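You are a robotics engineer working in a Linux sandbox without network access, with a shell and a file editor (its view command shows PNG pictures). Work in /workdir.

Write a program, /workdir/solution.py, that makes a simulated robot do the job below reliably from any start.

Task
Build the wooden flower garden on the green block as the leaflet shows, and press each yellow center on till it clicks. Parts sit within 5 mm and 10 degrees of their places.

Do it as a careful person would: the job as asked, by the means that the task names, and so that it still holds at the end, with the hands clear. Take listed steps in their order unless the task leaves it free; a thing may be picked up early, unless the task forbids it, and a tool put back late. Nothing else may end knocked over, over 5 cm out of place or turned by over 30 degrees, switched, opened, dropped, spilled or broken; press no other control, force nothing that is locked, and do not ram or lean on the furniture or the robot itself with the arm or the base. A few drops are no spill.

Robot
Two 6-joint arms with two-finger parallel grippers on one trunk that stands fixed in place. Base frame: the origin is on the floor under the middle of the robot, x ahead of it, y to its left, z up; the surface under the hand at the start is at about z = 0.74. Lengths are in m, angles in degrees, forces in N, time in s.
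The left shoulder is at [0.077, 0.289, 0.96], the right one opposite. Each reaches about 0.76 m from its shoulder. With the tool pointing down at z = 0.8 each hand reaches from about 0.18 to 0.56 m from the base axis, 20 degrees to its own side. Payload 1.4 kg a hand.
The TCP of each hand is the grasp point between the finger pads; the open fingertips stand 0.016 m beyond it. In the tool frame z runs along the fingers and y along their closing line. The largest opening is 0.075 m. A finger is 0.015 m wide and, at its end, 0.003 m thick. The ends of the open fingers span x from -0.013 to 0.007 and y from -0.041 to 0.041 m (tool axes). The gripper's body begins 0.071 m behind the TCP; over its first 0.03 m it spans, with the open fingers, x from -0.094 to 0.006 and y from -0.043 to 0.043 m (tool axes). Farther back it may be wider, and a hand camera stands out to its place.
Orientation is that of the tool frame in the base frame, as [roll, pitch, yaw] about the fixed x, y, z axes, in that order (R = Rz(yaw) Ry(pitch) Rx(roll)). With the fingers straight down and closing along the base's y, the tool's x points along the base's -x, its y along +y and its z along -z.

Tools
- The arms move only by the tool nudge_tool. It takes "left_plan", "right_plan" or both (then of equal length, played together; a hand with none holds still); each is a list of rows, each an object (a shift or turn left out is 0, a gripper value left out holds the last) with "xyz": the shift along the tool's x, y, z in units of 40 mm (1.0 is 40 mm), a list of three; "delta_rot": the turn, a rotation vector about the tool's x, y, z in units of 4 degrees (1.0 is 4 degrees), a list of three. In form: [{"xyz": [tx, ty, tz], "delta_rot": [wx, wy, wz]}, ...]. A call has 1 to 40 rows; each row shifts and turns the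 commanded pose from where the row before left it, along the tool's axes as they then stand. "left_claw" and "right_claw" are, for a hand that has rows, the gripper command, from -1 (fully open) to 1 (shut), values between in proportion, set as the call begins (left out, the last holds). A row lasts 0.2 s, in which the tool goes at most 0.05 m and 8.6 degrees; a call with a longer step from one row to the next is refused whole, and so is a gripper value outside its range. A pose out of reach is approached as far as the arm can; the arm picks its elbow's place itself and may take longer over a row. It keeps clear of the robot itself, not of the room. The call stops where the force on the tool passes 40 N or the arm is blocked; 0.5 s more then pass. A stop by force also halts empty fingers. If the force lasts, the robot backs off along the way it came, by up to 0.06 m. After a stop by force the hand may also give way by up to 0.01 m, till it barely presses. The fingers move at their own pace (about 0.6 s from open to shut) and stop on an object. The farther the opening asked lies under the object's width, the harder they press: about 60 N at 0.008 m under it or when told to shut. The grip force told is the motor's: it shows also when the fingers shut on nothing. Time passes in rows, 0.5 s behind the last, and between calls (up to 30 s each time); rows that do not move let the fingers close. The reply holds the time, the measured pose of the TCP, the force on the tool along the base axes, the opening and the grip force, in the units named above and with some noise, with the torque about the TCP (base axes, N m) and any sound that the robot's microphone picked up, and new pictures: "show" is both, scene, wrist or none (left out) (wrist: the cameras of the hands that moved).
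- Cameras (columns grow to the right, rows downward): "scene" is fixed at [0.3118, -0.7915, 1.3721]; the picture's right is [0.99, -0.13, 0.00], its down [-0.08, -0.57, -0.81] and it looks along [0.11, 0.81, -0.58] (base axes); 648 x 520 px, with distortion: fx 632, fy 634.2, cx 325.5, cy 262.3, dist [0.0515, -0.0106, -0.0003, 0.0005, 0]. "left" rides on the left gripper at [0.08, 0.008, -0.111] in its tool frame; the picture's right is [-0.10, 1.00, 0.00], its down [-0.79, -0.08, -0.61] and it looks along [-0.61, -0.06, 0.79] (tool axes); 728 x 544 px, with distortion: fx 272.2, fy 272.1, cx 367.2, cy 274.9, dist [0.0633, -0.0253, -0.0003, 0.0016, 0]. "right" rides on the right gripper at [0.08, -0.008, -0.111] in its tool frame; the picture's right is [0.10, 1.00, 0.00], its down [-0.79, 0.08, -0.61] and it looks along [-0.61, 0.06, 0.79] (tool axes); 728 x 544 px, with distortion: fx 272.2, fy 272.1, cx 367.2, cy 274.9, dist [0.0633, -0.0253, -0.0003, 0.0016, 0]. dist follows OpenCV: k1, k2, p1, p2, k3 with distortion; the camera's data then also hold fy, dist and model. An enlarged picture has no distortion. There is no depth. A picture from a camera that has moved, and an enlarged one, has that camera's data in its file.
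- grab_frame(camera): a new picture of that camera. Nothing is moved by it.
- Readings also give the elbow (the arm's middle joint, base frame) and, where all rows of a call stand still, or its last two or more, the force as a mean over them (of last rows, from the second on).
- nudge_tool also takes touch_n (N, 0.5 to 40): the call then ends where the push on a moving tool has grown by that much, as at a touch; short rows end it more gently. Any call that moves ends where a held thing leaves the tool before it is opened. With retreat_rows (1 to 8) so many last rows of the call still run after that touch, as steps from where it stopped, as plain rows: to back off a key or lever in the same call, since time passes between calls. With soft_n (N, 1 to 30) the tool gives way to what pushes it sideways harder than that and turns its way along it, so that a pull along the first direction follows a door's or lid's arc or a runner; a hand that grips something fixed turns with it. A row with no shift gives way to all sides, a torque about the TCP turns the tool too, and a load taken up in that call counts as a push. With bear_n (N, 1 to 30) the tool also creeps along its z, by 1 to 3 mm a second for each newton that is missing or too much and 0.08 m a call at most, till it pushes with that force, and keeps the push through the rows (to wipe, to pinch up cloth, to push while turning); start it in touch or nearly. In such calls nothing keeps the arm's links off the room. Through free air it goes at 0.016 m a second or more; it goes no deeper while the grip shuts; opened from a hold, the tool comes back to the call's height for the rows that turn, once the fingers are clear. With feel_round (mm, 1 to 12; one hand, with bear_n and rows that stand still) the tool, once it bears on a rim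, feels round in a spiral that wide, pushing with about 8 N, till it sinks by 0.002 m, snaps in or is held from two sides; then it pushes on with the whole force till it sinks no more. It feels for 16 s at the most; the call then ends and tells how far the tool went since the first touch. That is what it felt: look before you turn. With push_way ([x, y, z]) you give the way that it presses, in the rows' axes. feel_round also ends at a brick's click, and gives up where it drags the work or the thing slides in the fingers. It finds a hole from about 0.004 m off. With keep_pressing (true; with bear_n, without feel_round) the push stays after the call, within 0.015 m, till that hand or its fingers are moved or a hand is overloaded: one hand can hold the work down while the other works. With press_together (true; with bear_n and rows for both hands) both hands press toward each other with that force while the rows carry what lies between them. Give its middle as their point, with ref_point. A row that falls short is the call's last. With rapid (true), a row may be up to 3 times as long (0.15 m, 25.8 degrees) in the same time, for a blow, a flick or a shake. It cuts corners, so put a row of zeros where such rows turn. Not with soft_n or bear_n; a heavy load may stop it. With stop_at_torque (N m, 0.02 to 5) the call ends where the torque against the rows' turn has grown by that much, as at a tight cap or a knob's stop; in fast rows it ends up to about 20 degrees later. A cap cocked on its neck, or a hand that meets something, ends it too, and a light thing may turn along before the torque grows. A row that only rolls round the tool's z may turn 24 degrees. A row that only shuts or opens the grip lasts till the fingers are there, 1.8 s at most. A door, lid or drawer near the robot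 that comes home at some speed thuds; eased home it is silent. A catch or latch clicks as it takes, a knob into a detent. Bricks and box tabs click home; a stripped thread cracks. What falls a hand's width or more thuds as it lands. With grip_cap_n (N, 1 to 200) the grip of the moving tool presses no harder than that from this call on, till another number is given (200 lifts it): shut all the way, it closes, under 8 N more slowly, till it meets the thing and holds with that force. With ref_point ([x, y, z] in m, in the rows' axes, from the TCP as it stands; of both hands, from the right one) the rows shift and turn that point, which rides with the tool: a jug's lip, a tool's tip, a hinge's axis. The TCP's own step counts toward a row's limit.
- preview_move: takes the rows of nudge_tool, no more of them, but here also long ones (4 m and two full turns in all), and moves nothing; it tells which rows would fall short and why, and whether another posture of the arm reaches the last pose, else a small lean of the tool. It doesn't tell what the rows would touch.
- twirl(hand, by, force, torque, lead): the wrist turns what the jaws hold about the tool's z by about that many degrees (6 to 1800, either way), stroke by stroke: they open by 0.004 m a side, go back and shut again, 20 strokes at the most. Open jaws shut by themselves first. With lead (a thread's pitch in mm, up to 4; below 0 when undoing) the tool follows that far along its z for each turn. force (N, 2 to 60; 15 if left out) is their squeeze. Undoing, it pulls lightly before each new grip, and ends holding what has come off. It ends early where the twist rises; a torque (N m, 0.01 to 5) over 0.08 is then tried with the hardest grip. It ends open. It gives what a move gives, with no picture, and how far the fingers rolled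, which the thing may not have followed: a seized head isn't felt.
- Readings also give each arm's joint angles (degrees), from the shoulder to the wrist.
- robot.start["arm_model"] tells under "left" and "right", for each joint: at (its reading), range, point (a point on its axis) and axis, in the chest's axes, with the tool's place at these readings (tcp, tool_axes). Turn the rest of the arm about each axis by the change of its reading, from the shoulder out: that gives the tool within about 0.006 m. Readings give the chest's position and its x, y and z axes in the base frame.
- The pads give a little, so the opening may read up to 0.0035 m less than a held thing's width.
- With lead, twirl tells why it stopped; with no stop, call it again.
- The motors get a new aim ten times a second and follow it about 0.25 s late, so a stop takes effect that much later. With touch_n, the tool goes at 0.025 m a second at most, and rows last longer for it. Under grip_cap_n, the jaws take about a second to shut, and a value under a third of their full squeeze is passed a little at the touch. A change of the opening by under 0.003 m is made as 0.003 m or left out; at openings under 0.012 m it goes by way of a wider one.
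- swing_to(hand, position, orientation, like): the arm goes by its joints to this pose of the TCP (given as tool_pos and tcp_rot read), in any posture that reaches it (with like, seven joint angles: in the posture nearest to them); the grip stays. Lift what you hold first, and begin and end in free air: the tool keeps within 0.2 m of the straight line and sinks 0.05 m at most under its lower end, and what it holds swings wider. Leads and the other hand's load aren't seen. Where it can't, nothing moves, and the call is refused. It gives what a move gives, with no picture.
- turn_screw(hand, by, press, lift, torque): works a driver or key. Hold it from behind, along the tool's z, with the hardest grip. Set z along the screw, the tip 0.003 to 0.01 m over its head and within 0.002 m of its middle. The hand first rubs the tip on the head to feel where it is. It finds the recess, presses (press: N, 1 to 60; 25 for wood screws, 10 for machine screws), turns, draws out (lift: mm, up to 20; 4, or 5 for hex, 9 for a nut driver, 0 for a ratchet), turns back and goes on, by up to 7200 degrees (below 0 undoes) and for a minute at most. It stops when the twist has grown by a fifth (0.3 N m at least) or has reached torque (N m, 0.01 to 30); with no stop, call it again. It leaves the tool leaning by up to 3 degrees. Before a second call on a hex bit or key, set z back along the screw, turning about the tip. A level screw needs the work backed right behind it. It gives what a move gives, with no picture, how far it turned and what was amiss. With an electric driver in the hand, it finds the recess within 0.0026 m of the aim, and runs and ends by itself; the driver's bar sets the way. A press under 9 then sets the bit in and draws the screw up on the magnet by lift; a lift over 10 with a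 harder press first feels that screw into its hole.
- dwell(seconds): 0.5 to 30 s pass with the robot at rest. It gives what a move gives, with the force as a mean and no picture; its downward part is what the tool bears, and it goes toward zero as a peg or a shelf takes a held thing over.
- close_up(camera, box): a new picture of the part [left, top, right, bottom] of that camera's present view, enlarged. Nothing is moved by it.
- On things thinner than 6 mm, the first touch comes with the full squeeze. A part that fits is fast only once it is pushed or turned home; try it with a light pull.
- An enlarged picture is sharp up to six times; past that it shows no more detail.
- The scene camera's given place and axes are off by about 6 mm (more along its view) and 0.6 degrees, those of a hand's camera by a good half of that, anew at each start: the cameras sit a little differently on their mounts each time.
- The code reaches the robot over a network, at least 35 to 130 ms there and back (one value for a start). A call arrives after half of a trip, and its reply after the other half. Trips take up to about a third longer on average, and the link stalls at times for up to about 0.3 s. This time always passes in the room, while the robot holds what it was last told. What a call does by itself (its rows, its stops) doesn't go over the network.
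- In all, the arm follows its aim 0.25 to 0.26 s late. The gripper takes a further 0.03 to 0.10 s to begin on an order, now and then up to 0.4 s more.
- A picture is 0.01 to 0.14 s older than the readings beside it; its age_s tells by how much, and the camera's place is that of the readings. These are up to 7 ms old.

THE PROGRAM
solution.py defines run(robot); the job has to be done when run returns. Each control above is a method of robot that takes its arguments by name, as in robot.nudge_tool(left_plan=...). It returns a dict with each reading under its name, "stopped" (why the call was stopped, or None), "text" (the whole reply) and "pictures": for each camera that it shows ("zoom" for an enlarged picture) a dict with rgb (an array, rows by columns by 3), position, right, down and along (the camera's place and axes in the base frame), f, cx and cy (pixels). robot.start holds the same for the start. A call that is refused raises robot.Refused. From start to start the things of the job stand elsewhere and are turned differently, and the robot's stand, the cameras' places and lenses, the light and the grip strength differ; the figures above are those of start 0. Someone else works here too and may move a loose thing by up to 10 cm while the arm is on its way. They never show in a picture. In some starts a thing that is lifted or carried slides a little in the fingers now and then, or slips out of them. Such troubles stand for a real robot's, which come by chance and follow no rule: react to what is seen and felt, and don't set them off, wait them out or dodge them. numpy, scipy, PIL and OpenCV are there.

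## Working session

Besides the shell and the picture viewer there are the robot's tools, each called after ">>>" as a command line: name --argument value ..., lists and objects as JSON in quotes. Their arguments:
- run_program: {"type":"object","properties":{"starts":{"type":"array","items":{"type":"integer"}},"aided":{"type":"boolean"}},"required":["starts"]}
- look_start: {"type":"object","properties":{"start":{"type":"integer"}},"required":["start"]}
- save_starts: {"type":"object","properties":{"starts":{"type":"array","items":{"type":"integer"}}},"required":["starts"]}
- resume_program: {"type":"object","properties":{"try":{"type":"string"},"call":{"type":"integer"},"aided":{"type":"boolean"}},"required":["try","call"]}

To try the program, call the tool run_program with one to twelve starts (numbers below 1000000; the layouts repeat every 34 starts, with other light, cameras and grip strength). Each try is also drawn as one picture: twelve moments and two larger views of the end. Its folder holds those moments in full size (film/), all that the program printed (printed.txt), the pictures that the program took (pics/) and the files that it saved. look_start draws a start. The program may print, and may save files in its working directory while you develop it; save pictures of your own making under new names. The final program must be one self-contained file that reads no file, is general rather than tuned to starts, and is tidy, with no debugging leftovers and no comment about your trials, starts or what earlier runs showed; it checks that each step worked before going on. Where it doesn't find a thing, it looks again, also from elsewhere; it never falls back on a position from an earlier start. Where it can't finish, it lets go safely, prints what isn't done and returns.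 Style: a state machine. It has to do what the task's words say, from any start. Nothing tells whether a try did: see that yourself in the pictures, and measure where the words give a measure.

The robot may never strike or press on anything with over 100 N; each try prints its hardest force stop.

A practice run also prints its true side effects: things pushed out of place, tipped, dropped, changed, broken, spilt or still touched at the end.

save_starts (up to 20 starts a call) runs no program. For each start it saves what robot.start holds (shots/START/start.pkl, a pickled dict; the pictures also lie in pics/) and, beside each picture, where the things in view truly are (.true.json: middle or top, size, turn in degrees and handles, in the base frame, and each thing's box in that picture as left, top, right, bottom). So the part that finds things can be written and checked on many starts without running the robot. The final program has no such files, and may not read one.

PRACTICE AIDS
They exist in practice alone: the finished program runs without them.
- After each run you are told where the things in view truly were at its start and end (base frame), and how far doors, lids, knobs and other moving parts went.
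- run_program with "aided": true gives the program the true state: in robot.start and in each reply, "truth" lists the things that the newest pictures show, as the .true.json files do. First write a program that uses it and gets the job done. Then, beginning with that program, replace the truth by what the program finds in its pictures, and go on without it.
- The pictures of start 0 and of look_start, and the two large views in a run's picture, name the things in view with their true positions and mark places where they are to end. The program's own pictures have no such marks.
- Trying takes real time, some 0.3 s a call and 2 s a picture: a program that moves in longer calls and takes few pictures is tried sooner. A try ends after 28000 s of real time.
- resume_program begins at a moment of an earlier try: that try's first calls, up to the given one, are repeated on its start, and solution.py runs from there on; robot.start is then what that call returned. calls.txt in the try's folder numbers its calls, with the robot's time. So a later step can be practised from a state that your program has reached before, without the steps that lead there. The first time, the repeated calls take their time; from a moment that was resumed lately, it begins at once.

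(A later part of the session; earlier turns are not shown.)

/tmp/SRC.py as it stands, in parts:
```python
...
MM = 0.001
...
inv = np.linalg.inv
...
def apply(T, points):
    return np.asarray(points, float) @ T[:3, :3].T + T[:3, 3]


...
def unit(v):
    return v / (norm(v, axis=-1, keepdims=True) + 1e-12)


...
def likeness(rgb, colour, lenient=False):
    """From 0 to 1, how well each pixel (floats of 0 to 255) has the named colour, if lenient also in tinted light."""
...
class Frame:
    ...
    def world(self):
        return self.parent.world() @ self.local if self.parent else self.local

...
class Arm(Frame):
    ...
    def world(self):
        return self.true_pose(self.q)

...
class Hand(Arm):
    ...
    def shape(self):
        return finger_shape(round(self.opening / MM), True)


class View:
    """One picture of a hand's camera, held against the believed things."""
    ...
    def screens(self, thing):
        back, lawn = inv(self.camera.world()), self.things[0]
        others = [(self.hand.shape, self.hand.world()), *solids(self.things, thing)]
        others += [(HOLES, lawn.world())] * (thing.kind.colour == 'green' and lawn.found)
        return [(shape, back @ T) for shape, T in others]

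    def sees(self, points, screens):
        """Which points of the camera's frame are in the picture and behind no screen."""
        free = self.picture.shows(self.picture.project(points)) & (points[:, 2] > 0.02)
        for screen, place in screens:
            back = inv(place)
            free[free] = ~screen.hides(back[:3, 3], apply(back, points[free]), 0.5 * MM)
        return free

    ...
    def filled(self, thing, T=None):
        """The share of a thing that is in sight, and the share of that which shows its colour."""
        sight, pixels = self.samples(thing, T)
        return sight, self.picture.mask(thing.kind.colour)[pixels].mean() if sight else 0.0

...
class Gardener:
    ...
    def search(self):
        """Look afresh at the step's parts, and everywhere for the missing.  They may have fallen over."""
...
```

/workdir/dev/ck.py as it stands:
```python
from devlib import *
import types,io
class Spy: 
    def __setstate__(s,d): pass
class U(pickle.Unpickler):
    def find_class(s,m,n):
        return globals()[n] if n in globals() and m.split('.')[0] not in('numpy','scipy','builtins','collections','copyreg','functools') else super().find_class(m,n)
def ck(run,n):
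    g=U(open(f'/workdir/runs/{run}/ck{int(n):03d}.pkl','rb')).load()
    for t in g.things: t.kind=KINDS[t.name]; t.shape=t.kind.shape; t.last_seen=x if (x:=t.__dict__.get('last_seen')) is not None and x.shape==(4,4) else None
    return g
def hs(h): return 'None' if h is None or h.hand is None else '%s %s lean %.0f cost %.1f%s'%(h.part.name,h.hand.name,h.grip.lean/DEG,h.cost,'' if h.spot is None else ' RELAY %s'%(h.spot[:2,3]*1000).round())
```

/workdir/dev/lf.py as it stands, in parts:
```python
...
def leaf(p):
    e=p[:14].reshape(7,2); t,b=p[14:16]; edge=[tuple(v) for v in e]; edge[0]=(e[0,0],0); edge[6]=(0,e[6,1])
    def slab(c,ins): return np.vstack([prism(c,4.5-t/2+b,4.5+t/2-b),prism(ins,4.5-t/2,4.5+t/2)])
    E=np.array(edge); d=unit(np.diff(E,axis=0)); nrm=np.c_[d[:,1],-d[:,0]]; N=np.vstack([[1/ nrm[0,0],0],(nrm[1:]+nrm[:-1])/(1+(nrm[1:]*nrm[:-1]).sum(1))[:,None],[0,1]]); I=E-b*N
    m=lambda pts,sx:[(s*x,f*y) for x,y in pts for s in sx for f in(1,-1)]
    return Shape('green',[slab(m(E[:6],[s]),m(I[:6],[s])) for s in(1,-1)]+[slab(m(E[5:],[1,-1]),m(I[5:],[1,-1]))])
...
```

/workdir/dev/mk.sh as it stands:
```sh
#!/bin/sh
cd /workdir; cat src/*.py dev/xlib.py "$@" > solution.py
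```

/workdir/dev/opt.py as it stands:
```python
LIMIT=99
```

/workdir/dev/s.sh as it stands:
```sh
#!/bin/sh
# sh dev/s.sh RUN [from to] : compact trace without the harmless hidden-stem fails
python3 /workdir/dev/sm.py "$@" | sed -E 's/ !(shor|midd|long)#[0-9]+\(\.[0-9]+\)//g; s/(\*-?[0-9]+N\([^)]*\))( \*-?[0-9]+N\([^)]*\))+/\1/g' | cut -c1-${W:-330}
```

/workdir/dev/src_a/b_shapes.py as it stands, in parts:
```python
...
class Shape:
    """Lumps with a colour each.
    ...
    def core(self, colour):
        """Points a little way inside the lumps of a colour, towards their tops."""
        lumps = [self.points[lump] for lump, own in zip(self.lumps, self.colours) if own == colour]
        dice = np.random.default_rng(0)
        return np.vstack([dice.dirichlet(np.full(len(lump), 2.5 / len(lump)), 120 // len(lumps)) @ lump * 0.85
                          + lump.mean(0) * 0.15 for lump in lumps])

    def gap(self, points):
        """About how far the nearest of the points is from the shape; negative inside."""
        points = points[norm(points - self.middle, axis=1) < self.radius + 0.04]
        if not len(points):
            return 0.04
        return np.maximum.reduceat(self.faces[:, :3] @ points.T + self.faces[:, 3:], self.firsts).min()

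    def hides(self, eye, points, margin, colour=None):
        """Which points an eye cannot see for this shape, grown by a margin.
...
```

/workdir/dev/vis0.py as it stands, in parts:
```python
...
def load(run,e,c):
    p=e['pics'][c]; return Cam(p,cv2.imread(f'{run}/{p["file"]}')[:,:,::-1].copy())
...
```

```bash
cd /workdir; sed -n '/^ENTER @30/,/^RELEASE/p' runs/045_start230/trace.txt | grep "@" | cut -c1-90; python3 - <<'EOF'
import glob,re,collections,numpy as np
S=collections.defaultdict(list)
for f in glob.glob('runs/03[4-9]*/trace.txt')+glob.glob('runs/04[24]*/trace.txt'):
    state=None
    for l in open(f):
        if l.startswith('APPROACH'): part=re.sub(r'.* t\d+ (.*) (right|left).*\n',r'\1',l).split()[-1]; lobe=abs(int(re.search(r' x(-?\d+)',l)[1]))>5
        if l[0].isupper():
            n=int(re.search(r'@(\d+)',l)[1])
            if state=='ENTER': S[part+('-lobe' if part=='leaf' and lobe else '')].append((n-n0,l.split()[0]))
            state=l.split()[0]; n0=n
for k,v in S.items(): print(k,len(v),'back',sum(s=='BACK_OUT' for _,s in v),np.percentile([n for n,s in v if s!='BACK_OUT'],[25,50,75,90,100]), [n for n,s in v if s=='BACK_OUT'])
EOF
grep -n "def stem_shape" -A8 src/b_shapes.py; grep -n "def leaf_shape" -A10 src/b_shapes.py
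```

```text
ENTER @30 t589
    @31 t591 off [0.3 0.9 54.1] F [0.0 -0.2 0.2] op 58.4 sq 56  
    @34 t594 off [1.2 1.7 46.4] F [0.8 1.1 1.1] op 58.4 sq 56  
    @35 t595 off [1.2 -0.2 51.7] F [-0.6 0.0 0.7] op 58.4 sq 56  
    @36 t596 off [0.9 1.9 46.8] F [-0.5 0.6 0.9] op 58.4 sq 56  
    @37 t597 off [-0.5 1.3 53.1] F [0.4 0.2 -1.1] op 58.4 sq 56  
    @38 t599 off [-0.1 1.2 45.8] F [0.2 -0.4 0.9] op 58.4 sq 56  
    @39 t600 off [-1.9 1.0 55.0] F [0.4 -0.4 -1.5] op 58.4 sq 55  
    @40 t602 off [0.1 1.1 44.3] F [0.3 -0.8 1.1] op 58.4 sq 56  
    @41 t603 off [1.1 1.7 41.7] F [1.8 0.6 1.6] op 58.4 sq 57  
    @42 t604 off [-3.7 0.7 55.6] F [1.3 -0.2 -1.0] op 58.4 sq 56  
    @43 t606 off [-1.8 -1.1 46.0] F [0.8 0.8 0.2] op 58.4 sq 56  
    @44 t607 off [-1.0 -0.5 53.9] F [1.1 -0.5 -0.9] op 58.4 sq 56  
    @45 t608 off [1.2 -0.6 42.8] F [-0.5 0.6 1.0] op 58.4 sq 56  
    @46 t610 off [0.1 2.1 53.1] F [0.4 -0.3 0.1] op 58.4 sq 56  
    @47 t611 off [0.8 2.0 52.8] F [1.4 0.2 0.6] op 58.4 sq 56  
    @48 t612 off [-0.1 -0.7 54.0] F [0.5 -0.8 -0.7] op 58.4 sq 56  
    @49 t614 off [-0.7 -0.7 46.8] F [-1.2 -0.1 1.1] op 58.4 sq 56  
    @50 t615 off [0.8 -0.3 36.2] F [-0.9 1.1 1.4] op 58.4 sq 56  
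    @51 t617 off [0.3 -2.1 27.8] F [0.4 0.5 0.5] op 58.4 sq 56  
    @52 t618 off [0.1 -0.6 19.9] F [0.0 0.0 0.3] op 58.4 sq 56  
    @53 t620 off [0.2 0.2 9.1] F [0.7 -0.4 0.1] op 58.4 sq 56  
    @54 t622 off [0.6 0.1 2.4] F [2.9 1.2 0.1] op 58.4 sq 56  
RELEASE @56 t622
fence 27 back 0 [ 7.  9. 11. 13. 16.] []
toadstool 31 back 4 [ 5.   9.  12.  15.6 28. ] [10, 22, 18, 8]
stem 83 back 5 [ 7.  9. 11. 15. 20.] [16, 10, 12, 22, 12]
leaf 67 back 11 [11.   15.   19.25 24.5  56.  ] [26, 26, 44, 7, 5, 7, 7, 5, 11, 37, 32]
leaf-lobe 30 back 8 [11.   15.   19.75 23.   43.  ] [8, 48, 38, 21, 11, 11, 11, 17]
blossom 98 back 29 [ 6.  8. 10. 12. 16.] [3, 7, 3, 9, 9, 13, 9, 7, 7, 11, 3, 9, 5, 13, 11, 7, 7, 3, 5, 3, 7, 3, 9, 11, 9, 11, 11, 5, 9]
center 93 back 24 [ 5.  7.  9. 11. 13.] [5, 7, 5, 7, 13, 7, 3, 13, 9, 3, 5, 5, 5, 3, 1, 3, 1, 3, 3, 9, 7, 9, 5, 7]
85:def stem_shape(height):
86-    return Shape('green', [turned([(2.5, height - 18), (2.5, height - 1.1), (1.4, height)], sides=20),
87-                           turned([(3.2, 0), (4, 0.8), (4, height - 18.8), (3.2, height - 18)], sides=20),
88-                           turned([(7, height - 64), (7, height - 60)], sides=24)])
89-
90-
91-def blossom_shape(colour):
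92-    petals = [turned([(9.63, 0), (9.63, 9)], (18 * np.cos(a), 18 * np.sin(a)), 24) for a in np.arange(6) * 60 * DEG]
93-    return Shape(colour, petals + [turned([(18.5, 0), (18.5, 9)], sides=12)], [turned([(2.85, 9)], sides=16)])
96:def leaf_shape():
97-    def lump(edge, sides):
98-        return [(side * (x - bevel * x / 30), flank * (y - bevel * np.sign(y)), z) for x, y in edge for side in sides
99-                for flank in (1, -1) for z, bevel in ((0, 0.5), (0.5, 0), (8.55, 0), (9.05, 0.5))]
100-
101-    edge = [(29.95, 0), (27.3, 4.28), (23.14, 7.93), (17.13, 9.94), (10.98, 8.9), (6, 7.41), (0, 7.9)]
102-    return Shape('green', [lump(edge[:6], [1]), lump(edge[:6], [-1]), lump(edge[5:], [1, -1])],
103-                 [turned([(4.56, 9)], sides=16)])
104-
105-
106-def fence_shape():
```

```bash
cd /workdir; sh dev/mk.sh dev/trace.py dev/opt.py; cat dev/odd.sh
```

```text
#!/bin/sh
# notable lines of all runs with a prefix
for r in /workdir/runs/$1*; do n=$(basename $r); echo "== $n $(grep -E '^(Not put|Askew|Put on)' $r/printed.txt | head -2 | tr '\n' ' ') $(grep -i 'hardest' $r/printed.txt)"; W=${W:-260} sh /workdir/dev/s.sh $n | grep -E 'CRASH|RECOVER|STRAIGHT|PUT_AWAY|SEARCH|LET_GO|STOP|X .*X |: *$|thud' | sed -E 's/ I@[0-9]+ \{[^}!?]*\}//g'; done
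```

>>> run_program --starts '[303,304,305,306,307,308]' --aided true

```text
start 303: the program ran to its end; ended at 923 s after 521 calls; force stops 0; side effects: none; picture: runs/046_start303/film.png
truly, at the start (base frame, m): lawn block middle [0.282, -0.101, 0.753], turned -116.0 degrees; short stem middle [0.33, -0.348, 0.797], turned -164.0 degrees; leaf pair middle [0.218, 0.15, 0.744], turned -73.0 degrees; pink blossom middle [0.385, 0.145, 0.744], turned 75.0 degrees; long stem middle [0.378, -0.334, 0.83], turned -164.0 degrees; leaf pair middle [0.284, 0.21, 0.744], turned 109.0 degrees; purple blossom middle [0.292, 0.103, 0.744], turned -49.0 degrees; middling stem middle [0.282, -0.362, 0.812], turned -164.0 degrees; leaf pair middle [0.448, -0.122, 0.744], turned 0.0 degrees; red blossom middle [0.463, -0.001, 0.744], turned 59.0 degrees; picket fence middle [0.294, -0.312, 0.776], turned -164.0 degrees; wooden toadstool middle [0.416, -0.226, 0.766], turned 10.0 degrees; flower center middle [0.252, 0.274, 0.748], turned -171.0 degrees; flower center middle [0.432, 0.079, 0.748], turned 46.0 degrees; flower center middle [0.488, 0.177, 0.748], turned -62.0 degrees; stem block middle [0.3, -0.333, 0.752], turned -164.0 degrees
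truly, at the end (base frame, m): lawn block middle [0.282, -0.1, 0.753], turned -116.0 degrees; short stem middle [0.34, -0.045, 0.799], turned -131.0 degrees; leaf pair middle [0.307, -0.113, 0.86], turned 64.0 degrees; pink blossom middle [0.34, -0.045, 0.837], turned 61.0 degrees; long stem middle [0.307, -0.113, 0.832], turned -130.0 degrees; leaf pair middle [0.274, -0.18, 0.825], turned 62.0 degrees; purple blossom middle [0.307, -0.114, 0.902], turned -56.0 degrees; middling stem middle [0.274, -0.18, 0.814], turned -118.0 degrees; leaf pair middle [0.339, -0.045, 0.795], turned -119.0 degrees; red blossom middle [0.274, -0.18, 0.867], turned 66.0 degrees; picket fence middle [0.266, -0.053, 0.778], turned -116.0 degrees; wooden toadstool middle [0.22, -0.155, 0.774], turned 16.0 degrees; flower center middle [0.307, -0.113, 0.916], turned -176.0 degrees; flower center middle [0.34, -0.045, 0.851], turned 30.0 degrees; flower center middle [0.274, -0.18, 0.881], turned -27.0 degrees; stem block middle [0.3, -0.333, 0.752], turned -164.0 degrees

start 304: the program ran to its end; ended at 1248 s after 633 calls; force stops 0; side effects: none; picture: runs/046_start304/film.png
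truly, at the start (base frame, m): lawn block middle [0.345, -0.172, 0.753], turned -86.0 degrees; short stem middle [0.432, -0.416, 0.797], turned -176.0 degrees; leaf pair middle [0.367, 0.045, 0.744], turned 12.0 degrees; pink blossom middle [0.337, 0.185, 0.744], turned -179.0 degrees; long stem middle [0.482, -0.412, 0.83], turned -176.0 degrees; leaf pair middle [0.47, -0.077, 0.744], turned 110.0 degrees; purple blossom middle [0.214, -0.01, 0.744], turned 85.0 degrees; middling stem middle [0.382, -0.42, 0.812], turned -176.0 degrees; leaf pair middle [0.345, -0.504, 0.744], turned 29.0 degrees; red blossom middle [0.497, 0.066, 0.744], turned -21.0 degrees; picket fence middle [0.404, -0.374, 0.776], turned -176.0 degrees; wooden toadstool middle [0.265, -0.338, 0.766], turned 67.0 degrees; flower center middle [0.222, -0.286, 0.748], turned 95.0 degrees; flower center middle [0.348, 0.126, 0.748], turned 126.0 degrees; flower center middle [0.492, -0.207, 0.748], turned -134.0 degrees; worn pad middle [0.25, 0.245, 0.744], turned 180.0 degrees
truly, at the end (base frame, m): lawn block middle [0.345, -0.172, 0.753], turned -86.0 degrees; short stem middle [0.368, -0.096, 0.799], turned -145.0 degrees; leaf pair middle [0.378, -0.245, 0.825], turned -86.0 degrees; pink blossom middle [0.367, -0.096, 0.837], turned -146.0 degrees; long stem middle [0.373, -0.17, 0.832], turned -146.0 degrees; leaf pair middle [0.373, -0.169, 0.86], turned 94.0 degrees; purple blossom middle [0.373, -0.17, 0.902], turned 154.0 degrees; middling stem middle [0.378, -0.245, 0.814], turned -160.0 degrees; leaf pair middle [0.368, -0.096, 0.795], turned 94.0 degrees; red blossom middle [0.378, -0.245, 0.867], turned 35.0 degrees; picket fence middle [0.307, -0.14, 0.778], turned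 -86.0 degrees; wooden toadstool middle [0.319, -0.25, 0.774], turned 85.0 degrees; flower center middle [0.373, -0.17, 0.916], turned 50.0 degrees; flower center middle [0.368, -0.096, 0.851], turned 72.0 degrees; flower center middle [0.378, -0.245, 0.881], turned 163.0 degrees; reel base middle [0.35, 0.5, 0.789], turned -90.0 degrees
Put on but not checked: leaf, red blossom

start 305: the program ran to its end; ended at 945 s after 573 calls; force stops 0; side effects: none; picture: runs/046_start305/film.png
truly, at the start (base frame, m): lawn block middle [0.314, -0.039, 0.753], turned -90.0 degrees; short stem middle [0.436, -0.309, 0.797], turned -174.0 degrees; leaf pair middle [0.412, 0.148, 0.744], turned 165.0 degrees; pink blossom middle [0.5, 0.28, 0.744], turned 96.0 degrees; long stem middle [0.485, -0.304, 0.83], turned -174.0 degrees; leaf pair middle [0.354, 0.221, 0.744], turned -110.0 degrees; purple blossom middle [0.548, 0.143, 0.744], turned -98.0 degrees; middling stem middle [0.386, -0.315, 0.812], turned -174.0 degrees; leaf pair middle [0.225, -0.197, 0.744], turned 175.0 degrees; red blossom middle [0.418, -0.023, 0.744], turned 162.0 degrees; picket fence middle [0.406, -0.268, 0.776], turned -174.0 degrees; wooden toadstool middle [0.338, -0.378, 0.766], turned 66.0 degrees; flower center middle [0.51, -0.01, 0.748], turned -3.0 degrees; flower center middle [0.443, 0.071, 0.748], turned 160.0 degrees; flower center middle [0.208, 0.024, 0.748], turned 27.0 degrees; stem block middle [0.408, -0.29, 0.752], turned -174.0 degrees
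truly, at the end (base frame, m): lawn block middle [0.314, -0.039, 0.753], turned -90.0 degrees; short stem middle [0.341, 0.036, 0.799], turned -149.0 degrees; leaf pair middle [0.342, -0.114, 0.825], turned 93.0 degrees; pink blossom middle [0.341, 0.036, 0.837], turned 30.0 degrees; long stem middle [0.341, -0.039, 0.832], turned -127.0 degrees; leaf pair middle [0.341, 0.035, 0.795], turned -89.0 degrees; purple blossom middle [0.341, -0.039, 0.902], turned -150.0 degrees; middling stem middle [0.342, -0.114, 0.814], turned -146.0 degrees; leaf pair middle [0.341, -0.04, 0.86], turned 90.0 degrees; red blossom middle [0.342, -0.114, 0.867], turned 153.0 degrees; picket fence middle [0.279, -0.004, 0.778], turned -90.0 degrees; wooden toadstool middle [0.283, -0.115, 0.774], turned 163.0 degrees; flower center middle [0.342, -0.114, 0.881], turned -24.0 degrees; flower center middle [0.341, 0.036, 0.851], turned -179.0 degrees; flower center middle [0.341, -0.039, 0.916], turned 104.0 degrees; worn pad middle [0.25, 0.395, 0.744], turned -180.0 degrees

start 306: the program ran to its end; ended at 834 s after 501 calls; force stops 0; side effects: none; picture: runs/046_start306/film.png
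truly, at the start (base frame, m): lawn block middle [0.384, -0.113, 0.753], turned -87.0 degrees; short stem middle [0.4, -0.345, 0.797], turned -149.0 degrees; leaf pair middle [0.567, 0.13, 0.744], turned 92.0 degrees; pink blossom middle [0.516, 0.21, 0.744], turned -164.0 degrees; long stem middle [0.443, -0.319, 0.83], turned -149.0 degrees; leaf pair middle [0.378, 0.168, 0.744], turned 109.0 degrees; purple blossom middle [0.292, 0.086, 0.744], turned -86.0 degrees; middling stem middle [0.358, -0.371, 0.812], turned -149.0 degrees; leaf pair middle [0.558, -0.055, 0.744], turned 23.0 degrees; red blossom middle [0.527, -0.13, 0.744], turned 14.0 degrees; picket fence middle [0.356, -0.321, 0.776], turned -149.0 degrees; wooden toadstool middle [0.552, -0.23, 0.766], turned -2.0 degrees; flower center middle [0.268, -0.034, 0.748], turned 86.0 degrees; flower center middle [0.497, -0.029, 0.748], turned 60.0 degrees; flower center middle [0.324, 0.145, 0.748], turned 16.0 degrees; worn pad middle [0.3, 0.345, 0.744], turned 180.0 degrees
truly, at the end (base frame, m): lawn block middle [0.384, -0.113, 0.753], turned -87.0 degrees; short stem middle [0.408, -0.036, 0.799], turned -130.0 degrees; leaf pair middle [0.412, -0.111, 0.86], turned 94.0 degrees; pink blossom middle [0.408, -0.036, 0.837], turned 153.0 degrees; long stem middle [0.412, -0.111, 0.832], turned -116.0 degrees; leaf pair middle [0.408, -0.037, 0.795], turned 94.0 degrees; purple blossom middle [0.412, -0.111, 0.902], turned -147.0 degrees; middling stem middle [0.416, -0.186, 0.814], turned -133.0 degrees; leaf pair middle [0.416, -0.186, 0.825], turned 92.0 degrees; red blossom middle [0.416, -0.186, 0.867], turned -27.0 degrees; picket fence middle [0.347, -0.08, 0.778], turned -87.0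 degrees; wooden toadstool middle [0.357, -0.19, 0.774], turned -21.0 degrees; flower center middle [0.408, -0.036, 0.851], turned 48.0 degrees; flower center middle [0.412, -0.111, 0.916], turned 20.0 degrees; flower center middle [0.416, -0.186, 0.881], turned -24.0 degrees; worn pad middle [0.3, 0.345, 0.744], turned 180.0 degrees

start 307: the program ran to its end; ended at 788 s after 451 calls; force stops 0; side effects: none; picture: runs/046_start307/film.png
truly, at the start (base frame, m): lawn block middle [0.247, -0.252, 0.753], turned -100.0 degrees; short stem middle [0.252, -0.463, 0.797], turned -177.0 degrees; leaf pair middle [0.247, 0.077, 0.744], turned 99.0 degrees; pink blossom middle [0.421, -0.214, 0.744], turned 60.0 degrees; long stem middle [0.302, -0.461, 0.83], turned -177.0 degrees; leaf pair middle [0.357, -0.045, 0.744], turned 151.0 degrees; purple blossom middle [0.325, 0.063, 0.744], turned 17.0 degrees; middling stem middle [0.202, -0.466, 0.812], turned -177.0 degrees; leaf pair middle [0.191, -0.544, 0.744], turned 122.0 degrees; red blossom middle [0.236, -0.066, 0.744], turned -81.0 degrees; picket fence middle [0.225, -0.421, 0.776], turned -177.0 degrees; wooden toadstool middle [0.365, -0.446, 0.766], turned 102.0 degrees; flower center middle [0.356, -0.215, 0.748], turned -159.0 degrees; flower center middle [0.29, 0.003, 0.748], turned -141.0 degrees; flower center middle [0.436, -0.301, 0.748], turned 150.0 degrees; stem block middle [0.226, -0.443, 0.752], turned -177.0 degrees
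truly, at the end (base frame, m): lawn block middle [0.247, -0.252, 0.753], turned -100.0 degrees; short stem middle [0.288, -0.183, 0.799], turned -100.0 degrees; leaf pair middle [0.261, -0.332, 0.825], turned 80.0 degrees; pink blossom middle [0.288, -0.183, 0.837], turned 19.0 degrees; long stem middle [0.275, -0.257, 0.832], turned -101.0 degrees; leaf pair middle [0.288, -0.183, 0.795], turned 79.0 degrees; purple blossom middle [0.275, -0.258, 0.902], turned -40.0 degrees; middling stem middle [0.261, -0.331, 0.814], turned 156.0 degrees; leaf pair middle [0.275, -0.258, 0.86], turned 80.0 degrees; red blossom middle [0.261, -0.332, 0.867], turned -160.0 degrees; picket fence middle [0.219, -0.211, 0.778], turned -100.0 degrees; wooden toadstool middle [0.203, -0.321, 0.774], turned -7.0 degrees; flower center middle [0.261, -0.331, 0.881], turned -101.0 degrees; flower center middle [0.288, -0.183, 0.851], turned -148.0 degrees; flower center middle [0.275, -0.257, 0.916], turned 95.0 degrees; stem block middle [0.226, -0.442, 0.752], turned -177.0 degrees

start 308: the program ran to its end; ended at 1016 s after 615 calls; force stops 0; side effects: none; picture: runs/046_start308/film.png
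truly, at the start (base frame, m): lawn block middle [0.339, -0.107, 0.753], turned 78.0 degrees; short stem middle [0.349, -0.348, 0.797], turned 167.0 degrees; leaf pair middle [0.272, 0.177, 0.744], turned -33.0 degrees; pink blossom middle [0.333, 0.095, 0.744], turned 175.0 degrees; long stem middle [0.398, -0.359, 0.83], turned 167.0 degrees; leaf pair middle [0.469, 0.035, 0.744], turned -5.0 degrees; purple blossom middle [0.508, 0.139, 0.744], turned -9.0 degrees; middling stem middle [0.3, -0.337, 0.812], turned 167.0 degrees; leaf pair middle [0.572, -0.25, 0.744], turned -111.0 degrees; red blossom middle [0.477, -0.125, 0.744], turned 140.0 degrees; picket fence middle [0.334, -0.3, 0.776], turned 167.0 degrees; wooden toadstool middle [0.475, -0.267, 0.766], turned -6.0 degrees; flower center middle [0.393, 0.047, 0.748], turned 43.0 degrees; flower center middle [0.272, 0.261, 0.748], turned -152.0 degrees; flower center middle [0.496, -0.029, 0.748], turned 4.0 degrees; stem block middle [0.329, -0.321, 0.752], turned 167.0 degrees
truly, at the end (base frame, m): lawn block middle [0.339, -0.107, 0.753], turned 78.0 degrees; short stem middle [0.296, -0.174, 0.799], turned -178.0 degrees; leaf pair middle [0.296, -0.175, 0.795], turned -102.0 degrees; pink blossom middle [0.296, -0.174, 0.837], turned 77.0 degrees; long stem middle [0.312, -0.101, 0.832], turned -110.0 degrees; leaf pair middle [0.328, -0.027, 0.825], turned 78.0 degrees; purple blossom middle [0.312, -0.101, 0.902], turned 18.0 degrees; middling stem middle [0.328, -0.027, 0.814], turned -131.0 degrees; leaf pair middle [0.311, -0.102, 0.86], turned 78.0 degrees; red blossom middle [0.327, -0.027, 0.867], turned 78.0 degrees; picket fence middle [0.366, -0.148, 0.778], turned -102.0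 degrees; wooden toadstool middle [0.386, -0.039, 0.774], turned 35.0 degrees; flower center middle [0.296, -0.174, 0.851], turned -59.0 degrees; flower center middle [0.312, -0.101, 0.916], turned -150.0 degrees; flower center middle [0.328, -0.027, 0.881], turned -36.0 degrees; worn pad middle [0.25, 0.345, 0.744], turned 180.0 degrees
```

```bash
cd /workdir; cat src/*.py > solution.py; sh dev/odd.sh 046 | cut -c1-260; grep -h "=seen" runs/046*/trace.txt | awk '{print $0}' | grep -c True; grep "=seen" runs/046*/trace.txt | grep False; cat dev/s.sh
```

```text
== 046_start303  
@401 red blossom R 22 c3.7: <STRAIGHTEN @408> {0/-0 !-13/0 !-21/-0 0/1}
@417 red blossom R 15 c3.2: <STRAIGHTEN @423> {0/-0 !-13/-0 ? 0/1} I@435 {0/0 !-12/-0 !-9/-0 0/1}
@437 center R 8 x-1 c2.9: <STRAIGHTEN @443> {0/0 -2/-0 2/-0 0/1}
== 046_start304 Put on but not checked: leaf, red blossom  
== 046_start305  
@254 leaf R 15 c1.2: <RECOVER @261 the leaf has slipped out of the fingers>
@336 red blossom R 0 x0 c3.1: S@345 (0.6,-0.6 t0)>18X S@357 (0.3,-0.4 t0)>17X S@367 (0.2,-1.3 t0)>-0 {0/1 -1/0 -0/-0}
@510 center R 15 x-3 c3.4: <RECOVER @514 the hand ran into something>
== 046_start306  
== 046_start307  
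== 046_start308  
@325 leaf L 29 c1.5: <STRAIGHTEN @332> {1/-0 !-16/0}
@342 leaf R 22 c1.9: <STRAIGHTEN @349> {1/-0 0/-1}
@486 center R 15 x-3 c1.9: S@497 (-1.2,0.6 t0)>10X S@511 (-1.3,-0.6 t0)>10X S@527 (-0.8,0.2 t0)>2 *8N(-2,1) {1/-0 0/1 0/-0 0/2}
85
#!/bin/sh
# sh dev/s.sh RUN [from to] : compact trace without the harmless hidden-stem fails
python3 /workdir/dev/sm.py "$@" | sed -E 's/ !(shor|midd|long)#[0-9]+\(\.[0-9]+\)//g; s/(\*-?[0-9]+N\([^)]*\))( \*-?[0-9]+N\([^)]*\))+/\1/g' | cut -c1-${W:-330}
```

```bash
cd /workdir; sh dev/s.sh 046_start304 | tail -8 | cut -c1-700; echo; grep -n -A22 "^APPROACH @254" runs/046_start305/trace.txt | cut -c1-170; grep -A14 "^APPROACH @510" runs/046_start305/trace.txt | cut -c1-330
```

```text
@224 leaf R 8 c1.6: S@236 (0.5,-1.2 t0)>-0 {0/0 -0/-0}
@265 leaf R 15 x14 c3.7: S@273 (-0.4,-1.7 t0)>0 !leaf#304(.35) {0/0 ?} I@304 !leaf#306(.04) {1/0 ?} I@306 !leaf#308(.03) {0/1 ?} I@308 !leaf#310(.03) {1/-0 ?} I@310 !leaf#312(.03) {1/-0 ?}
@312 pink blossom L 22 c2.1: S@321 (-0.2,2.2 t0)>-0 {0/1 -1/0 -0/-0}
@343 red blossom R 29 c2.5: S@358 (-0.4,0.8 t0)>0 !leaf#384(.04) {0/0 ? ?} I@384 !leaf#386(.03) {1/0 ? ?} I@386 !leaf#388(.02) {1/0 ? ?} I@388 !leaf#390(.05) {1/0 ? ?} I@390 !leaf#392(.03) {0/1 ? ?} I@392 !leaf#394(.05) {0/0 ? ?} I@394 !leaf#396(.05) {1/0 ? ?} I@396 !leaf#398(.17) {1/0 ? ?} I@398 !leaf#400(.03) {1/0 ? ?}
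@400 purple blossom R -8 x0 c4.6: S@408 (1.6,0.6 t0)>-0 !leaf#428(.24) {0/0 ? ?} I@428 !leaf#430(.11) {1/0 ? ?} I@430 !leaf#432(.07) {0/1 ? ?} I@432 !leaf#434(.05) {1/0 ? ?} I@434 {0/1 0/-0 -0/0}
@437 center R 15 x-3 c1.5: S@451 (0.8,-1.0 t0)>3 *22N(0,1) !leaf#482(.17) {? ? ? 0/1} I@482 !leaf#484(.12) {0/0 ? ? 0/1} I@484 {0/-0 0/0 -0/-0 1/1}
@487 center R 15 x-3 c2.1: S@496 (1.1,-1.1 t0)>3 *19N(-0,5) !leaf#528(.56) {0/-0 ? ? 0/2} I@528 !leaf#530(.02) {0/0 ? ? 1/1} I@530 !leaf#532(.05) {0/0 ? ? 0/1} I@532 !leaf#534(.34) {0/-0 ? ? 2/1} I@534 !leaf#536(.03) {0/0 ? ? 0/2} I@536 !leaf#538(.02) {0/0 ? ? 0/2} I@538 !leaf#540(.01) {0/0 ? ? 0/1} I@540 !leaf#542(.02) {0/0 ? ?
@544 center R -17 x3 c4.9: S@554 (0.9,0.0 t0)>3 *16N(-2,2) !leaf#582(.09) {? ? ? 1/2} I@582 !leaf#584(.04) {0/1 ? ? 1/1} I@584 !leaf#586(.08) {0/-0 ? ? 1/1} I@586 !leaf#588(.08) {1/0 ? ? 0/1} I@588 {0/-1 -0/-1 -0/-0 0/0} I@591 {0/-0 0/-0 -0/0 1/1} I@593 !leaf#596(.03) {0/-0 ? ? 1/1} I@596 !leaf#598(.04) {0/-0 ? ? 0/1} I@598 !lea

454:APPROACH @254 t423 leaf right lean 15 x-0 cost 1.2
455-    #255 fit lawn f272 sup 1.00 n46 d[-0.1 -0.5 -0.0 -0.1 -0.0 -0.0] s[0.14 0.21 0.37 0.10 0.10 0.11]
456-    #255 fit leaf f272 sup 0.99 n84 d[-0.5 1.0 -0.4 -0.1 -0.0 -0.1] s[0.11 0.30 0.41 0.23 0.23 0.30]
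457-    #256 fit leaf f1631 sup 0.91 n479 d[0.1 -0.3 -0.4 -0.2 0.1 0.1] s[0.04 0.18 0.25 0.26 0.26 0.21]
458-GRIP @256 t427
459-    @257 t430 off [438.3 -141.2 798.0] F [-0.7 -0.9 0.9] op 75.0 sq 0  
460-    @258 t432 off [436.4 -141.7 758.6] F [0.2 0.6 0.2] op 75.0 sq 0  
461-    #259 fit leaf f272 sup 1.00 n100 d[-0.2 0.0 -0.1 -0.1 0.0 0.0] s[0.09 0.27 0.25 0.26 0.24 0.25]
462-    @260 t434 off [435.5 -140.4 757.0] F [0.1 0.8 0.7] op 58.4 sq 50  
463-    @261 t436 off [106.5 87.2 -71.0] F [-1.3 0.2 -1.2] op 0.0 sq 39 STOP stopped in row 6 (right hand): the held thing left the tool; the commanded pose is now the me
464-RECOVER @261 t436 the leaf has slipped out of the fingers
465-    #264 fit lawn f272 sup 1.00 n45 d[-0.2 -0.3 0.0 -0.0 -0.0 -0.0] s[0.12 0.18 0.36 0.10 0.10 0.09]
466-    #264 fit leaf f272 sup 1.00 n77 d[0.9 -1.6 -0.5 -5.8 0.7 -1.1] s[0.60 0.50 1.35 1.13 1.24 0.54]
467-    #264 FAIL leaf f272 sup 0.00 n0 d[-4.0 -6.7 0.0 0.0 0.0 0.4] s[57.27 50.33 4.01 8.00 8.00 24.94]
468-    #264 fit leaf f272 sup 1.00 n77 d[0.9 -1.6 -0.5 -5.8 0.7 -1.1] s[0.60 0.50 1.35 1.13 1.24 0.54]
469-    #264 fit leaf f272 sup 1.00 n77 d[0.0 -0.0 -0.0 -0.2 0.0 -0.0] s[0.60 0.50 1.35 1.13 1.24 0.54]
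470-CHOOSE @264 t439
471-     ##PPPP###PP?P###
472-APPROACH @264 t439 leaf right lean 15 x14 cost 2.7
473-    #266 fit lawn f272 sup 0.98 n106 d[0.2 -0.4 -0.4 0.0 -0.1 0.1] s[0.17 0.15 0.24 0.09 0.10 0.06]
474-    #266 fit leaf f272 sup 0.81 n68 d[0.3 0.4 -0.4 3.0 -0.7 -0.3] s[0.73 0.15 1.18 1.45 1.06 0.32]
475-    #266 fit leaf f272 sup 0.85 n72 d[0.1 0.2 -0.1 2.8 0.0 0.2] s[0.69 0.14 1.13 1.44 1.01 0.29]
476-    #267 fit leaf f1203 sup 0.90 n416 d[0.3 0.1 -0.3 1.2 -0.7 0.2] s[0.29 0.06 0.48 0.57 0.37 0.10]
APPROACH @510 t817 center right lean 15 x-3 cost 3.4
    #511 fit lawn f272 sup 1.00 n129 d[-0.1 0.4 0.3 0.1 0.0 0.0] s[0.23 0.11 0.19 0.08 0.08 0.06]
    #511 fit center f272 sup 0.96 n23 d[0.0 0.4 0.1 -0.0 0.0 -2.0] s[0.10 0.35 0.44 0.24 0.24 4.44]
    #512 fit center f1644 sup 0.94 n139 d[0.0 -0.5 0.7 -0.0 0.1 4.5] s[0.03 0.27 0.36 0.28 0.23 1.29]
GRIP @512 t825
    @513 t828 off [212.9 21.9 797.6] F [0.9 0.7 0.4] op 36.8 sq 0  
    @514 t829 off [213.0 22.1 790.7] F [-0.1 0.1 0.6] op 36.8 sq 0 STOP 
RECOVER @514 t829 the hand ran into something
    #516 fit lawn f272 sup 0.99 n127 d[-0.5 -0.2 0.1 -0.0 0.1 0.1] s[0.23 0.11 0.20 0.08 0.08 0.06]
    #516 fit center f272 sup 0.96 n22 d[-0.2 0.2 0.1 0.0 0.0 0.1] s[0.10 0.31 0.40 0.28 0.24 1.27]
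CHOOSE @516 t830
     ##PPPPPPPPPPP#PP
APPROACH @516 t830 center right lean -8 x1 cost 5.5
    #518 fit lawn f272 sup 1.00 n117 d[1.4 0.1 0.2 0.0 -0.3 -0.0] s[0.21 0.14 0.23 0.09 0.08 0.06]
    #518 fit center f272 sup 0.91 n20 d[-0.1 -0.4 -0.0 0.0 -0.0 0.3] s[0.12 0.25 0.54 0.31 0.29 3.04]
```

```bash
cd /workdir; export OMP_NUM_THREADS=1; rm -f dev/t1.png; grep -A16 "^CHECK @30[25]" runs/046_start304/trace.txt | cut -c1-120 | head -24; cat > dev/t.py <<'EOF'
from ck import *
g=ck('046_start304',312); print({n:h.warming for n,h in g.hands.items()})
ims=[]
for n in (304,306,384,386,528,530):
    f=glob.glob(f'/workdir/runs/046_start304/i{n}_*.png')[0]; im=cv2.imread(f); w=g.hands['right'].warming
    rgb=np.float32(im[:,:,::-1]*(1+w*np.array([1,0,-1]))); m=likeness(cv2.GaussianBlur(rgb,(0,0),.7),'green')
    ims.append(np.vstack([cv2.resize(im,(250,187)),cv2.resize(np.uint8(np.dstack([m*255]*3)),(250,187))]))
cv2.imwrite('/workdir/dev/t1.png',np.hstack(ims))
EOF
python3 dev/t.py
```

```text
CHECK @305 t492
    #305 fit lawn f272 sup 0.99 n178 d[-0.1 -0.1 -0.1 0.0 -0.0 0.0] s[0.12 0.12 0.22 0.08 0.08 0.05]
    #305 fit long stem f272 sup 0.96 n48 d[-0.2 0.0 0.0 -0.8 -0.0 0.0] s[0.15 0.35 0.26 0.27 0.07 0.11]
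    #305 fit leaf f272 sup 1.00 n45 d[-0.4 -0.6 -0.1 0.9 -0.0 -0.6] s[0.14 0.34 0.31 0.84 0.93 1.07]
    #305 fit long stem f272 sup 0.96 n48 d[-0.0 0.0 0.0 -0.4 0.2 0.0] s[0.15 0.36 0.26 0.27 0.07 0.11]
    #306 fit leaf f1627 sup 1.00 n265 d[-0.4 -0.4 -0.3 0.6 -0.1 0.1] s[0.03 0.26 0.25 0.45 0.48 0.52]
    #306 fit leaf f1627 sup 1.00 n265 d[-0.4 -0.4 -0.3 0.6 -0.1 0.1] s[0.03 0.26 0.25 0.45 0.48 0.52]
    #306 fit leaf f1627 sup 1.00 n264 d[-0.5 -0.3 -0.3 0.6 -0.2 -19.9] s[0.03 0.25 0.25 0.45 0.48 0.52]
    #306 fit leaf f1627 sup 1.00 n264 d[-0.6 -0.1 -0.3 0.5 -0.2 -39.8] s[0.03 0.24 0.24 0.45 0.48 0.52]
    #306 FAIL leaf f1627 sup 0.04 n7 d[-0.0 0.0 0.0 -0.0 -0.0 -0.0] s[0.56 0.44 2.03 1.02 1.03 12.00]
    #306 FAIL leaf f1627 sup 0.05 n8 d[-0.0 -0.0 -0.0 0.0 -0.0 -0.0] s[0.60 0.38 2.03 1.01 1.04 12.00]
    #306 FAIL leaf f1627 sup 0.03 n5 d[-0.0 0.0 -0.0 -0.0 -0.0 -0.0] s[0.60 0.38 2.03 1.01 1.04 12.00]
    #306 FAIL leaf f1627 sup 0.03 n5 d[0.0 0.0 0.0 0.0 0.0 -0.0] s[0.56 0.44 2.03 1.02 1.03 12.00]
    #306 FAIL leaf f1627 sup 0.23 n55 d[-0.2 0.1 -3.8 -0.1 0.2 24.1] s[0.45 0.51 0.92 1.01 1.00 3.27]
    #306 fit leaf f1627 sup 1.00 n266 d[0.2 0.5 -0.4 -0.5 0.1 20.0] s[0.03 0.25 0.25 0.45 0.48 0.52]
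    #306 fit leaf f1627 sup 1.00 n265 d[-0.4 -0.4 -0.3 0.6 -0.1 0.1] s[0.03 0.26 0.25 0.45 0.48 0.52]
    #306 fit long stem f1627 sup 0.95 n180 d[0.0 -0.1 0.1 0.1 -0.0 0.0] s[0.05 0.35 0.47 0.28 0.03 0.11]
{'right': np.float32(0.014625611), 'left': np.float32(0.0)}
```

View /workdir/dev/t1.png

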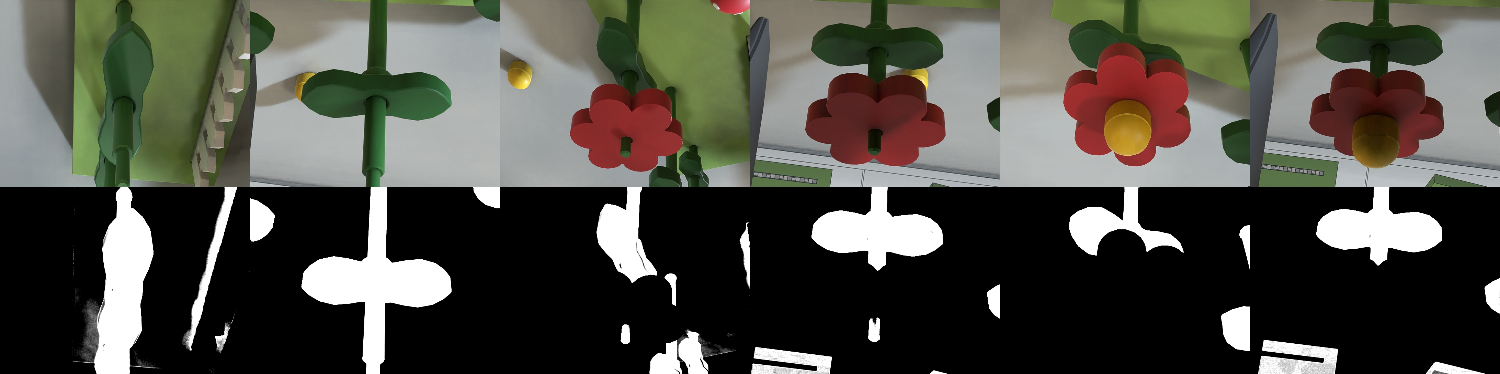

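```bash
cd /workdir; export OMP_NUM_THREADS=1; ls runs/046_start304/ck3*; cat > dev/t.py <<'EOF'
from ck import *
run='046_start304'; L=pickle.load(open(f'/workdir/runs/{run}/log.pkl','rb'))
g=ck(run,306); h=g.hands['right']; p=dict(L[306]['pics']['zoom']); p['rgb']=cv2.imread(f'/workdir/runs/{run}/{p["file"]}')[:,:,::-1]
v=View(h,p,g.things); leaf=g.step.part; print(leaf.name,v.filled(leaf))
T=inv(v.camera.world())@leaf.world(); pts=apply(T,leaf.shape.core('green'))
for (sh,S) in v.screens(leaf):
    nm=[t.name for t in g.things if t.shape is sh][:1]; print(nm,v.sees(pts-unit(pts)*.004,[(sh,S)]).mean(),(apply(v.camera.world(),S[:3,3])*1000).round())
EOF
python3 dev/t.py; sed -n 51,72p src/b_shapes.py
```

```text
runs/046_start304/ck304.pkl
runs/046_start304/ck306.pkl
runs/046_start304/ck308.pkl
runs/046_start304/ck310.pkl
runs/046_start304/ck312.pkl
runs/046_start304/ck343.pkl
runs/046_start304/ck384.pkl
runs/046_start304/ck386.pkl
runs/046_start304/ck388.pkl
runs/046_start304/ck390.pkl
runs/046_start304/ck392.pkl
runs/046_start304/ck394.pkl
runs/046_start304/ck396.pkl
runs/046_start304/ck398.pkl
leaf (np.float64(0.0), 0.0)
[] 0.0 [ 326.00 -173.00  919.00]
[] 1.0 [ 0.00  0.00  0.00]
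['lawn'] 1.0 [ 353.00 -177.00  766.00]
['holder'] 1.0 [ 409.00 -402.00  765.00]
['long stem'] 0.8083333333333333 [ 381.00 -175.00  748.00]
['middling stem'] 1.0 [ 386.00 -250.00  748.00]
['short stem'] 1.0 [ 376.00 -100.00  748.00]
['fence'] 1.0 [ 316.00 -143.00  748.00]
['pink blossom'] 1.0 [ 349.00  183.00  740.00]
['purple blossom'] 1.0 [223.00 -12.00 740.00]
['red blossom'] 1.0 [ 509.00   61.00  740.00]
['toadstool'] 1.0 [ 326.00 -254.00  747.00]
['leaf'] 1.0 [ 377.00 -100.00  791.00]
['leaf'] 1.0 [ 386.00 -250.00  821.00]
['center'] 1.0 [ 228.00 -288.00  740.00]
['center'] 1.0 [ 501.00 -213.00  740.00]
['center'] 1.0 [ 360.00  123.00  740.00]
[] 1.0 [ 353.00 -177.00  766.00]
    def hides(self, eye, points, margin, colour=None):
        """Which points an eye cannot see for this shape, grown by a margin.

        Points of the shape's own colour cannot be made out in front of it either.
        """
        rays = (points - eye) * (4 if colour == self.colours[-1] else 1)
        hidden = norm(np.cross(unit(rays), self.middle - eye), axis=1) < self.radius + margin
        if hidden.any():
            rate = self.faces[:, :3] @ rays[hidden].T + 1e-12
            reach = (margin - self.faces[:, 3] - self.faces[:, :3] @ eye)[:, None] / rate
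            enter = np.maximum.reduceat(np.where(rate < 0, reach, 0), self.firsts)
            leave = np.minimum.reduceat(np.where(rate > 0, reach, 1), self.firsts)
            hidden[hidden] = ((enter > 0) & (enter < np.minimum(leave, 1))).any(0)
        return hidden


def turned(profile, at=(0, 0), sides=32):
    """A solid of revolution from (radius, height) pairs."""
    a = np.arange(sides) * 2 * np.pi / sides
    return np.vstack([np.c_[at[0] + r * np.cos(a), at[1] + r * np.sin(a), np.full(sides, z)] for r, z in profile])
```

```bash
cd /workdir; export OMP_NUM_THREADS=1; sed -n '/^@functools.lru_cache/,$p' src/b_shapes.py | tail -45; cat >> dev/t.py <<'EOF'
print(h.camera.local[:3,3]*1000, h.opening)
sh,S=v.screens(leaf)[0]; b=inv(S)
for k,l in enumerate(sh.lumps):
    one=Shape('dark',[sh.points[l]/MM]); print(k,one.hides(b[:3,3],apply(b,pts),.5*MM).mean(),(sh.points[l].min(0)*1000).round(),(sh.points[l].max(0)*1000).round(),'gap %.1f'%(1000*one.gap(b[None,:3,3])))
for r in sorted(glob.glob('/workdir/runs/04[246]*')):
    f=sorted(glob.glob(r+'/ck*.pkl'))[-1]; g=ck(os.path.basename(r),f[-7:-4]); print(os.path.basename(r),[(h.camera.local[:3,3]*1000).round(1) for h in g.hands.values()])
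EOF
python3 dev/t.py | tail -24
```

```text
@functools.lru_cache(maxsize=None)
def finger_shape(opening, whole):
    """The fingers at an opening in mm, alone or with the whole hand and its camera."""
    def lump(cuts, side):
        return [(x, side * (opening / 2 + y), z) for z, *sizes in cuts for x in sizes[:2] for y in sizes[2:]]

    pieces = (FINGER_CUTS[:3], FINGER_CUTS[2:4], FINGER_CUTS[3:])
    lumps = [lump(cuts, side) for side in (1, -1) for cuts in pieces]
    if opening < 12:  # all is black in the slit between them
        lumps.append([(x, y * opening / 2, z) for z, *sizes in FINGER_CUTS[1:4] for x in sizes[:2] for y in (-1, 1)])
    if whole:
        wide = opening / 2 + 25
        lumps += [box((-94, 8), (-wide, wide), (-72, -56)), box((-94, 6), (-41, 41), (-101, -71)),
                  box((-100, -12), (-32, 32), (-260, -101)), box((-12, 85), (-16, 16), (-132, -114)),
                  [(x, y, z) for x, z in ((70, -119), (90, -103), (83, -136), (103, -120)) for y in (-25, 25)]]
    return Shape('dark', lumps)


STEM_HOLES = {'short': (-75, 28), 'long': (0, 28), 'middling': (75, 28)}
STEM_HEIGHTS = {'short': 103, 'long': 168, 'middling': 133}
TOADSTOOL_HOLE, FENCE_SLOT = (76, -31), (-35, -35)
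HOLDER_PLACES = {'fence': (0, -22), 'long stem': (-75, 22), 'short stem': (-25, 22), 'middling stem': (25, 22)}

LAWN = Shape('lawn', [box((-115, 115), (-55, 55), (-26, 0))],
             [turned([(4.25, 0)], hole, 16) for hole in STEM_HOLES.values()]
             + [turned([(5.2, 0)], TOADSTOOL_HOLE, 16), box((-60.6, 60.6), (-3.36, 3.36), (0,)) + [*FENCE_SLOT, 0]])
# The lawn's holes are as dark as the stems.
HOLES = Shape('green', [turned([(4.25, -0.2), (4.25, 0)], hole, 16) for hole in STEM_HOLES.values()])
HOLDER = Shape('wood', [box((-100, 100), (-40, 40), (-24, 0))], [turned([(5.4, 0)], (75, 22), 16)])
CENTER = Shape('yellow', [turned([(9.2, 0), (9.5, 0.3)] + dome(9.5, 8.5, 8.7), sides=24)])
STALK = Shape('white', [turned([(4.2, 0), (5, 0.8), (5, 34)], sides=20)])
TOADSTOOL = Shape(['white', 'red'], [STALK.points / MM, turned([(15, 33.8)] + dome(16.15, 36.1, 17.5))])
SIGHTLINE = Shape('dark', [np.vstack([box((76, 84), (-10, 10), (-111,)), box((16, 36), (-12, 12), (-30,))])])
ARM_BASES = Shape('dark', [box((0, 135), (y - 70, y + 70), (860, 995)) for y in (-300, 300)])
TRUNK_PLATE = Shape('dark', [box((0, 176), (-240, 240), (824, 860))])  # as a screen, with room for error
TRUNK = np.vstack([box(range(78, 151, 12), range(-240, 241, 12), (860,)),
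                   box((150,), range(-240, 241, 12), (824, 836, 848))]) * MM


def body_gap(shape, told):
    """How much nearer to its own body the robot would let a hand come, from a pose that its readings tell."""
    corners = apply(told, shape.corners)
    beyond = corners[shape.corners[:, 0] < 0.02, ::2] - TRUNK.max(0)[::2]  # it does not mind the camera
    return min(norm(np.maximum(beyond, 0), axis=1).min() - 0.014, ARM_BASES.gap(corners))
[] 1.0 [ 353.00 -177.00  766.00]
[  85.53  -10.82 -114.89] 0.0749
0 0.0 [-33.00  38.00 -12.00] [  8.00  44.00  16.00] gap 40.0
1 0.0 [-45.00  39.00 -28.00] [  8.00  50.00 -12.00] gap 40.0
2 0.0 [-90.00  40.00 -62.00] [  7.00  62.00 -28.00] gap 40.0
3 0.0 [-33.00 -44.00 -12.00] [  8.00 -38.00  16.00] gap 40.0
4 0.0 [-45.00 -50.00 -28.00] [  8.00 -39.00 -12.00] gap 40.0
5 0.0 [-90.00 -62.00 -62.00] [  7.00 -40.00 -28.00] gap 40.0
6 0.0 [-94.00 -62.00 -72.00] [  8.00  62.00 -56.00] gap 40.0
7 0.0 [ -94.00  -41.00 -101.00] [  6.00  41.00 -71.00] gap 40.0
8 0.0 [-100.00  -32.00 -260.00] [ -12.00   32.00 -101.00] gap 40.0
9 1.0 [ -12.00  -16.00 -132.00] [  85.00   16.00 -114.00] gap 0.5
10 0.0 [  70.00  -25.00 -136.00] [ 103.00   25.00 -103.00] gap -6.5
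042_start230 [array([  78.80,   -3.90, -112.90]), array([  78.00,    6.60, -109.70])]
042_start233 [array([  84.60,   -7.30, -112.60]), array([  81.60,    8.60, -103.90])]
044_start230 [array([  78.70,   -3.60, -112.60]), array([  78.20,    6.60, -109.90])]
044_start233 [array([  84.40,   -7.30, -112.60]), array([  81.20,    8.70, -104.00])]
044_start300 [array([  89.50,   -5.20, -115.10]), array([  76.60,    5.30, -108.20])]
046_start303 [array([  83.70,   -7.40, -111.90]), array([  79.70,    8.90, -107.60])]
046_start304 [array([  85.50,  -10.80, -114.80]), array([  77.30,    1.40, -112.10])]
046_start305 [array([  79.90,   -9.00, -111.40]), array([  84.80,    6.00, -112.00])]
046_start306 [array([  84.20,   -8.10, -115.90]), array([  82.00,    8.30, -115.20])]
046_start307 [array([  83.90,   -9.90, -115.00]), array([  81.30,    6.30, -114.70])]
046_start308 [array([  83.90,   -8.80, -115.10]), array([  83.20,    7.20, -110.50])]
```

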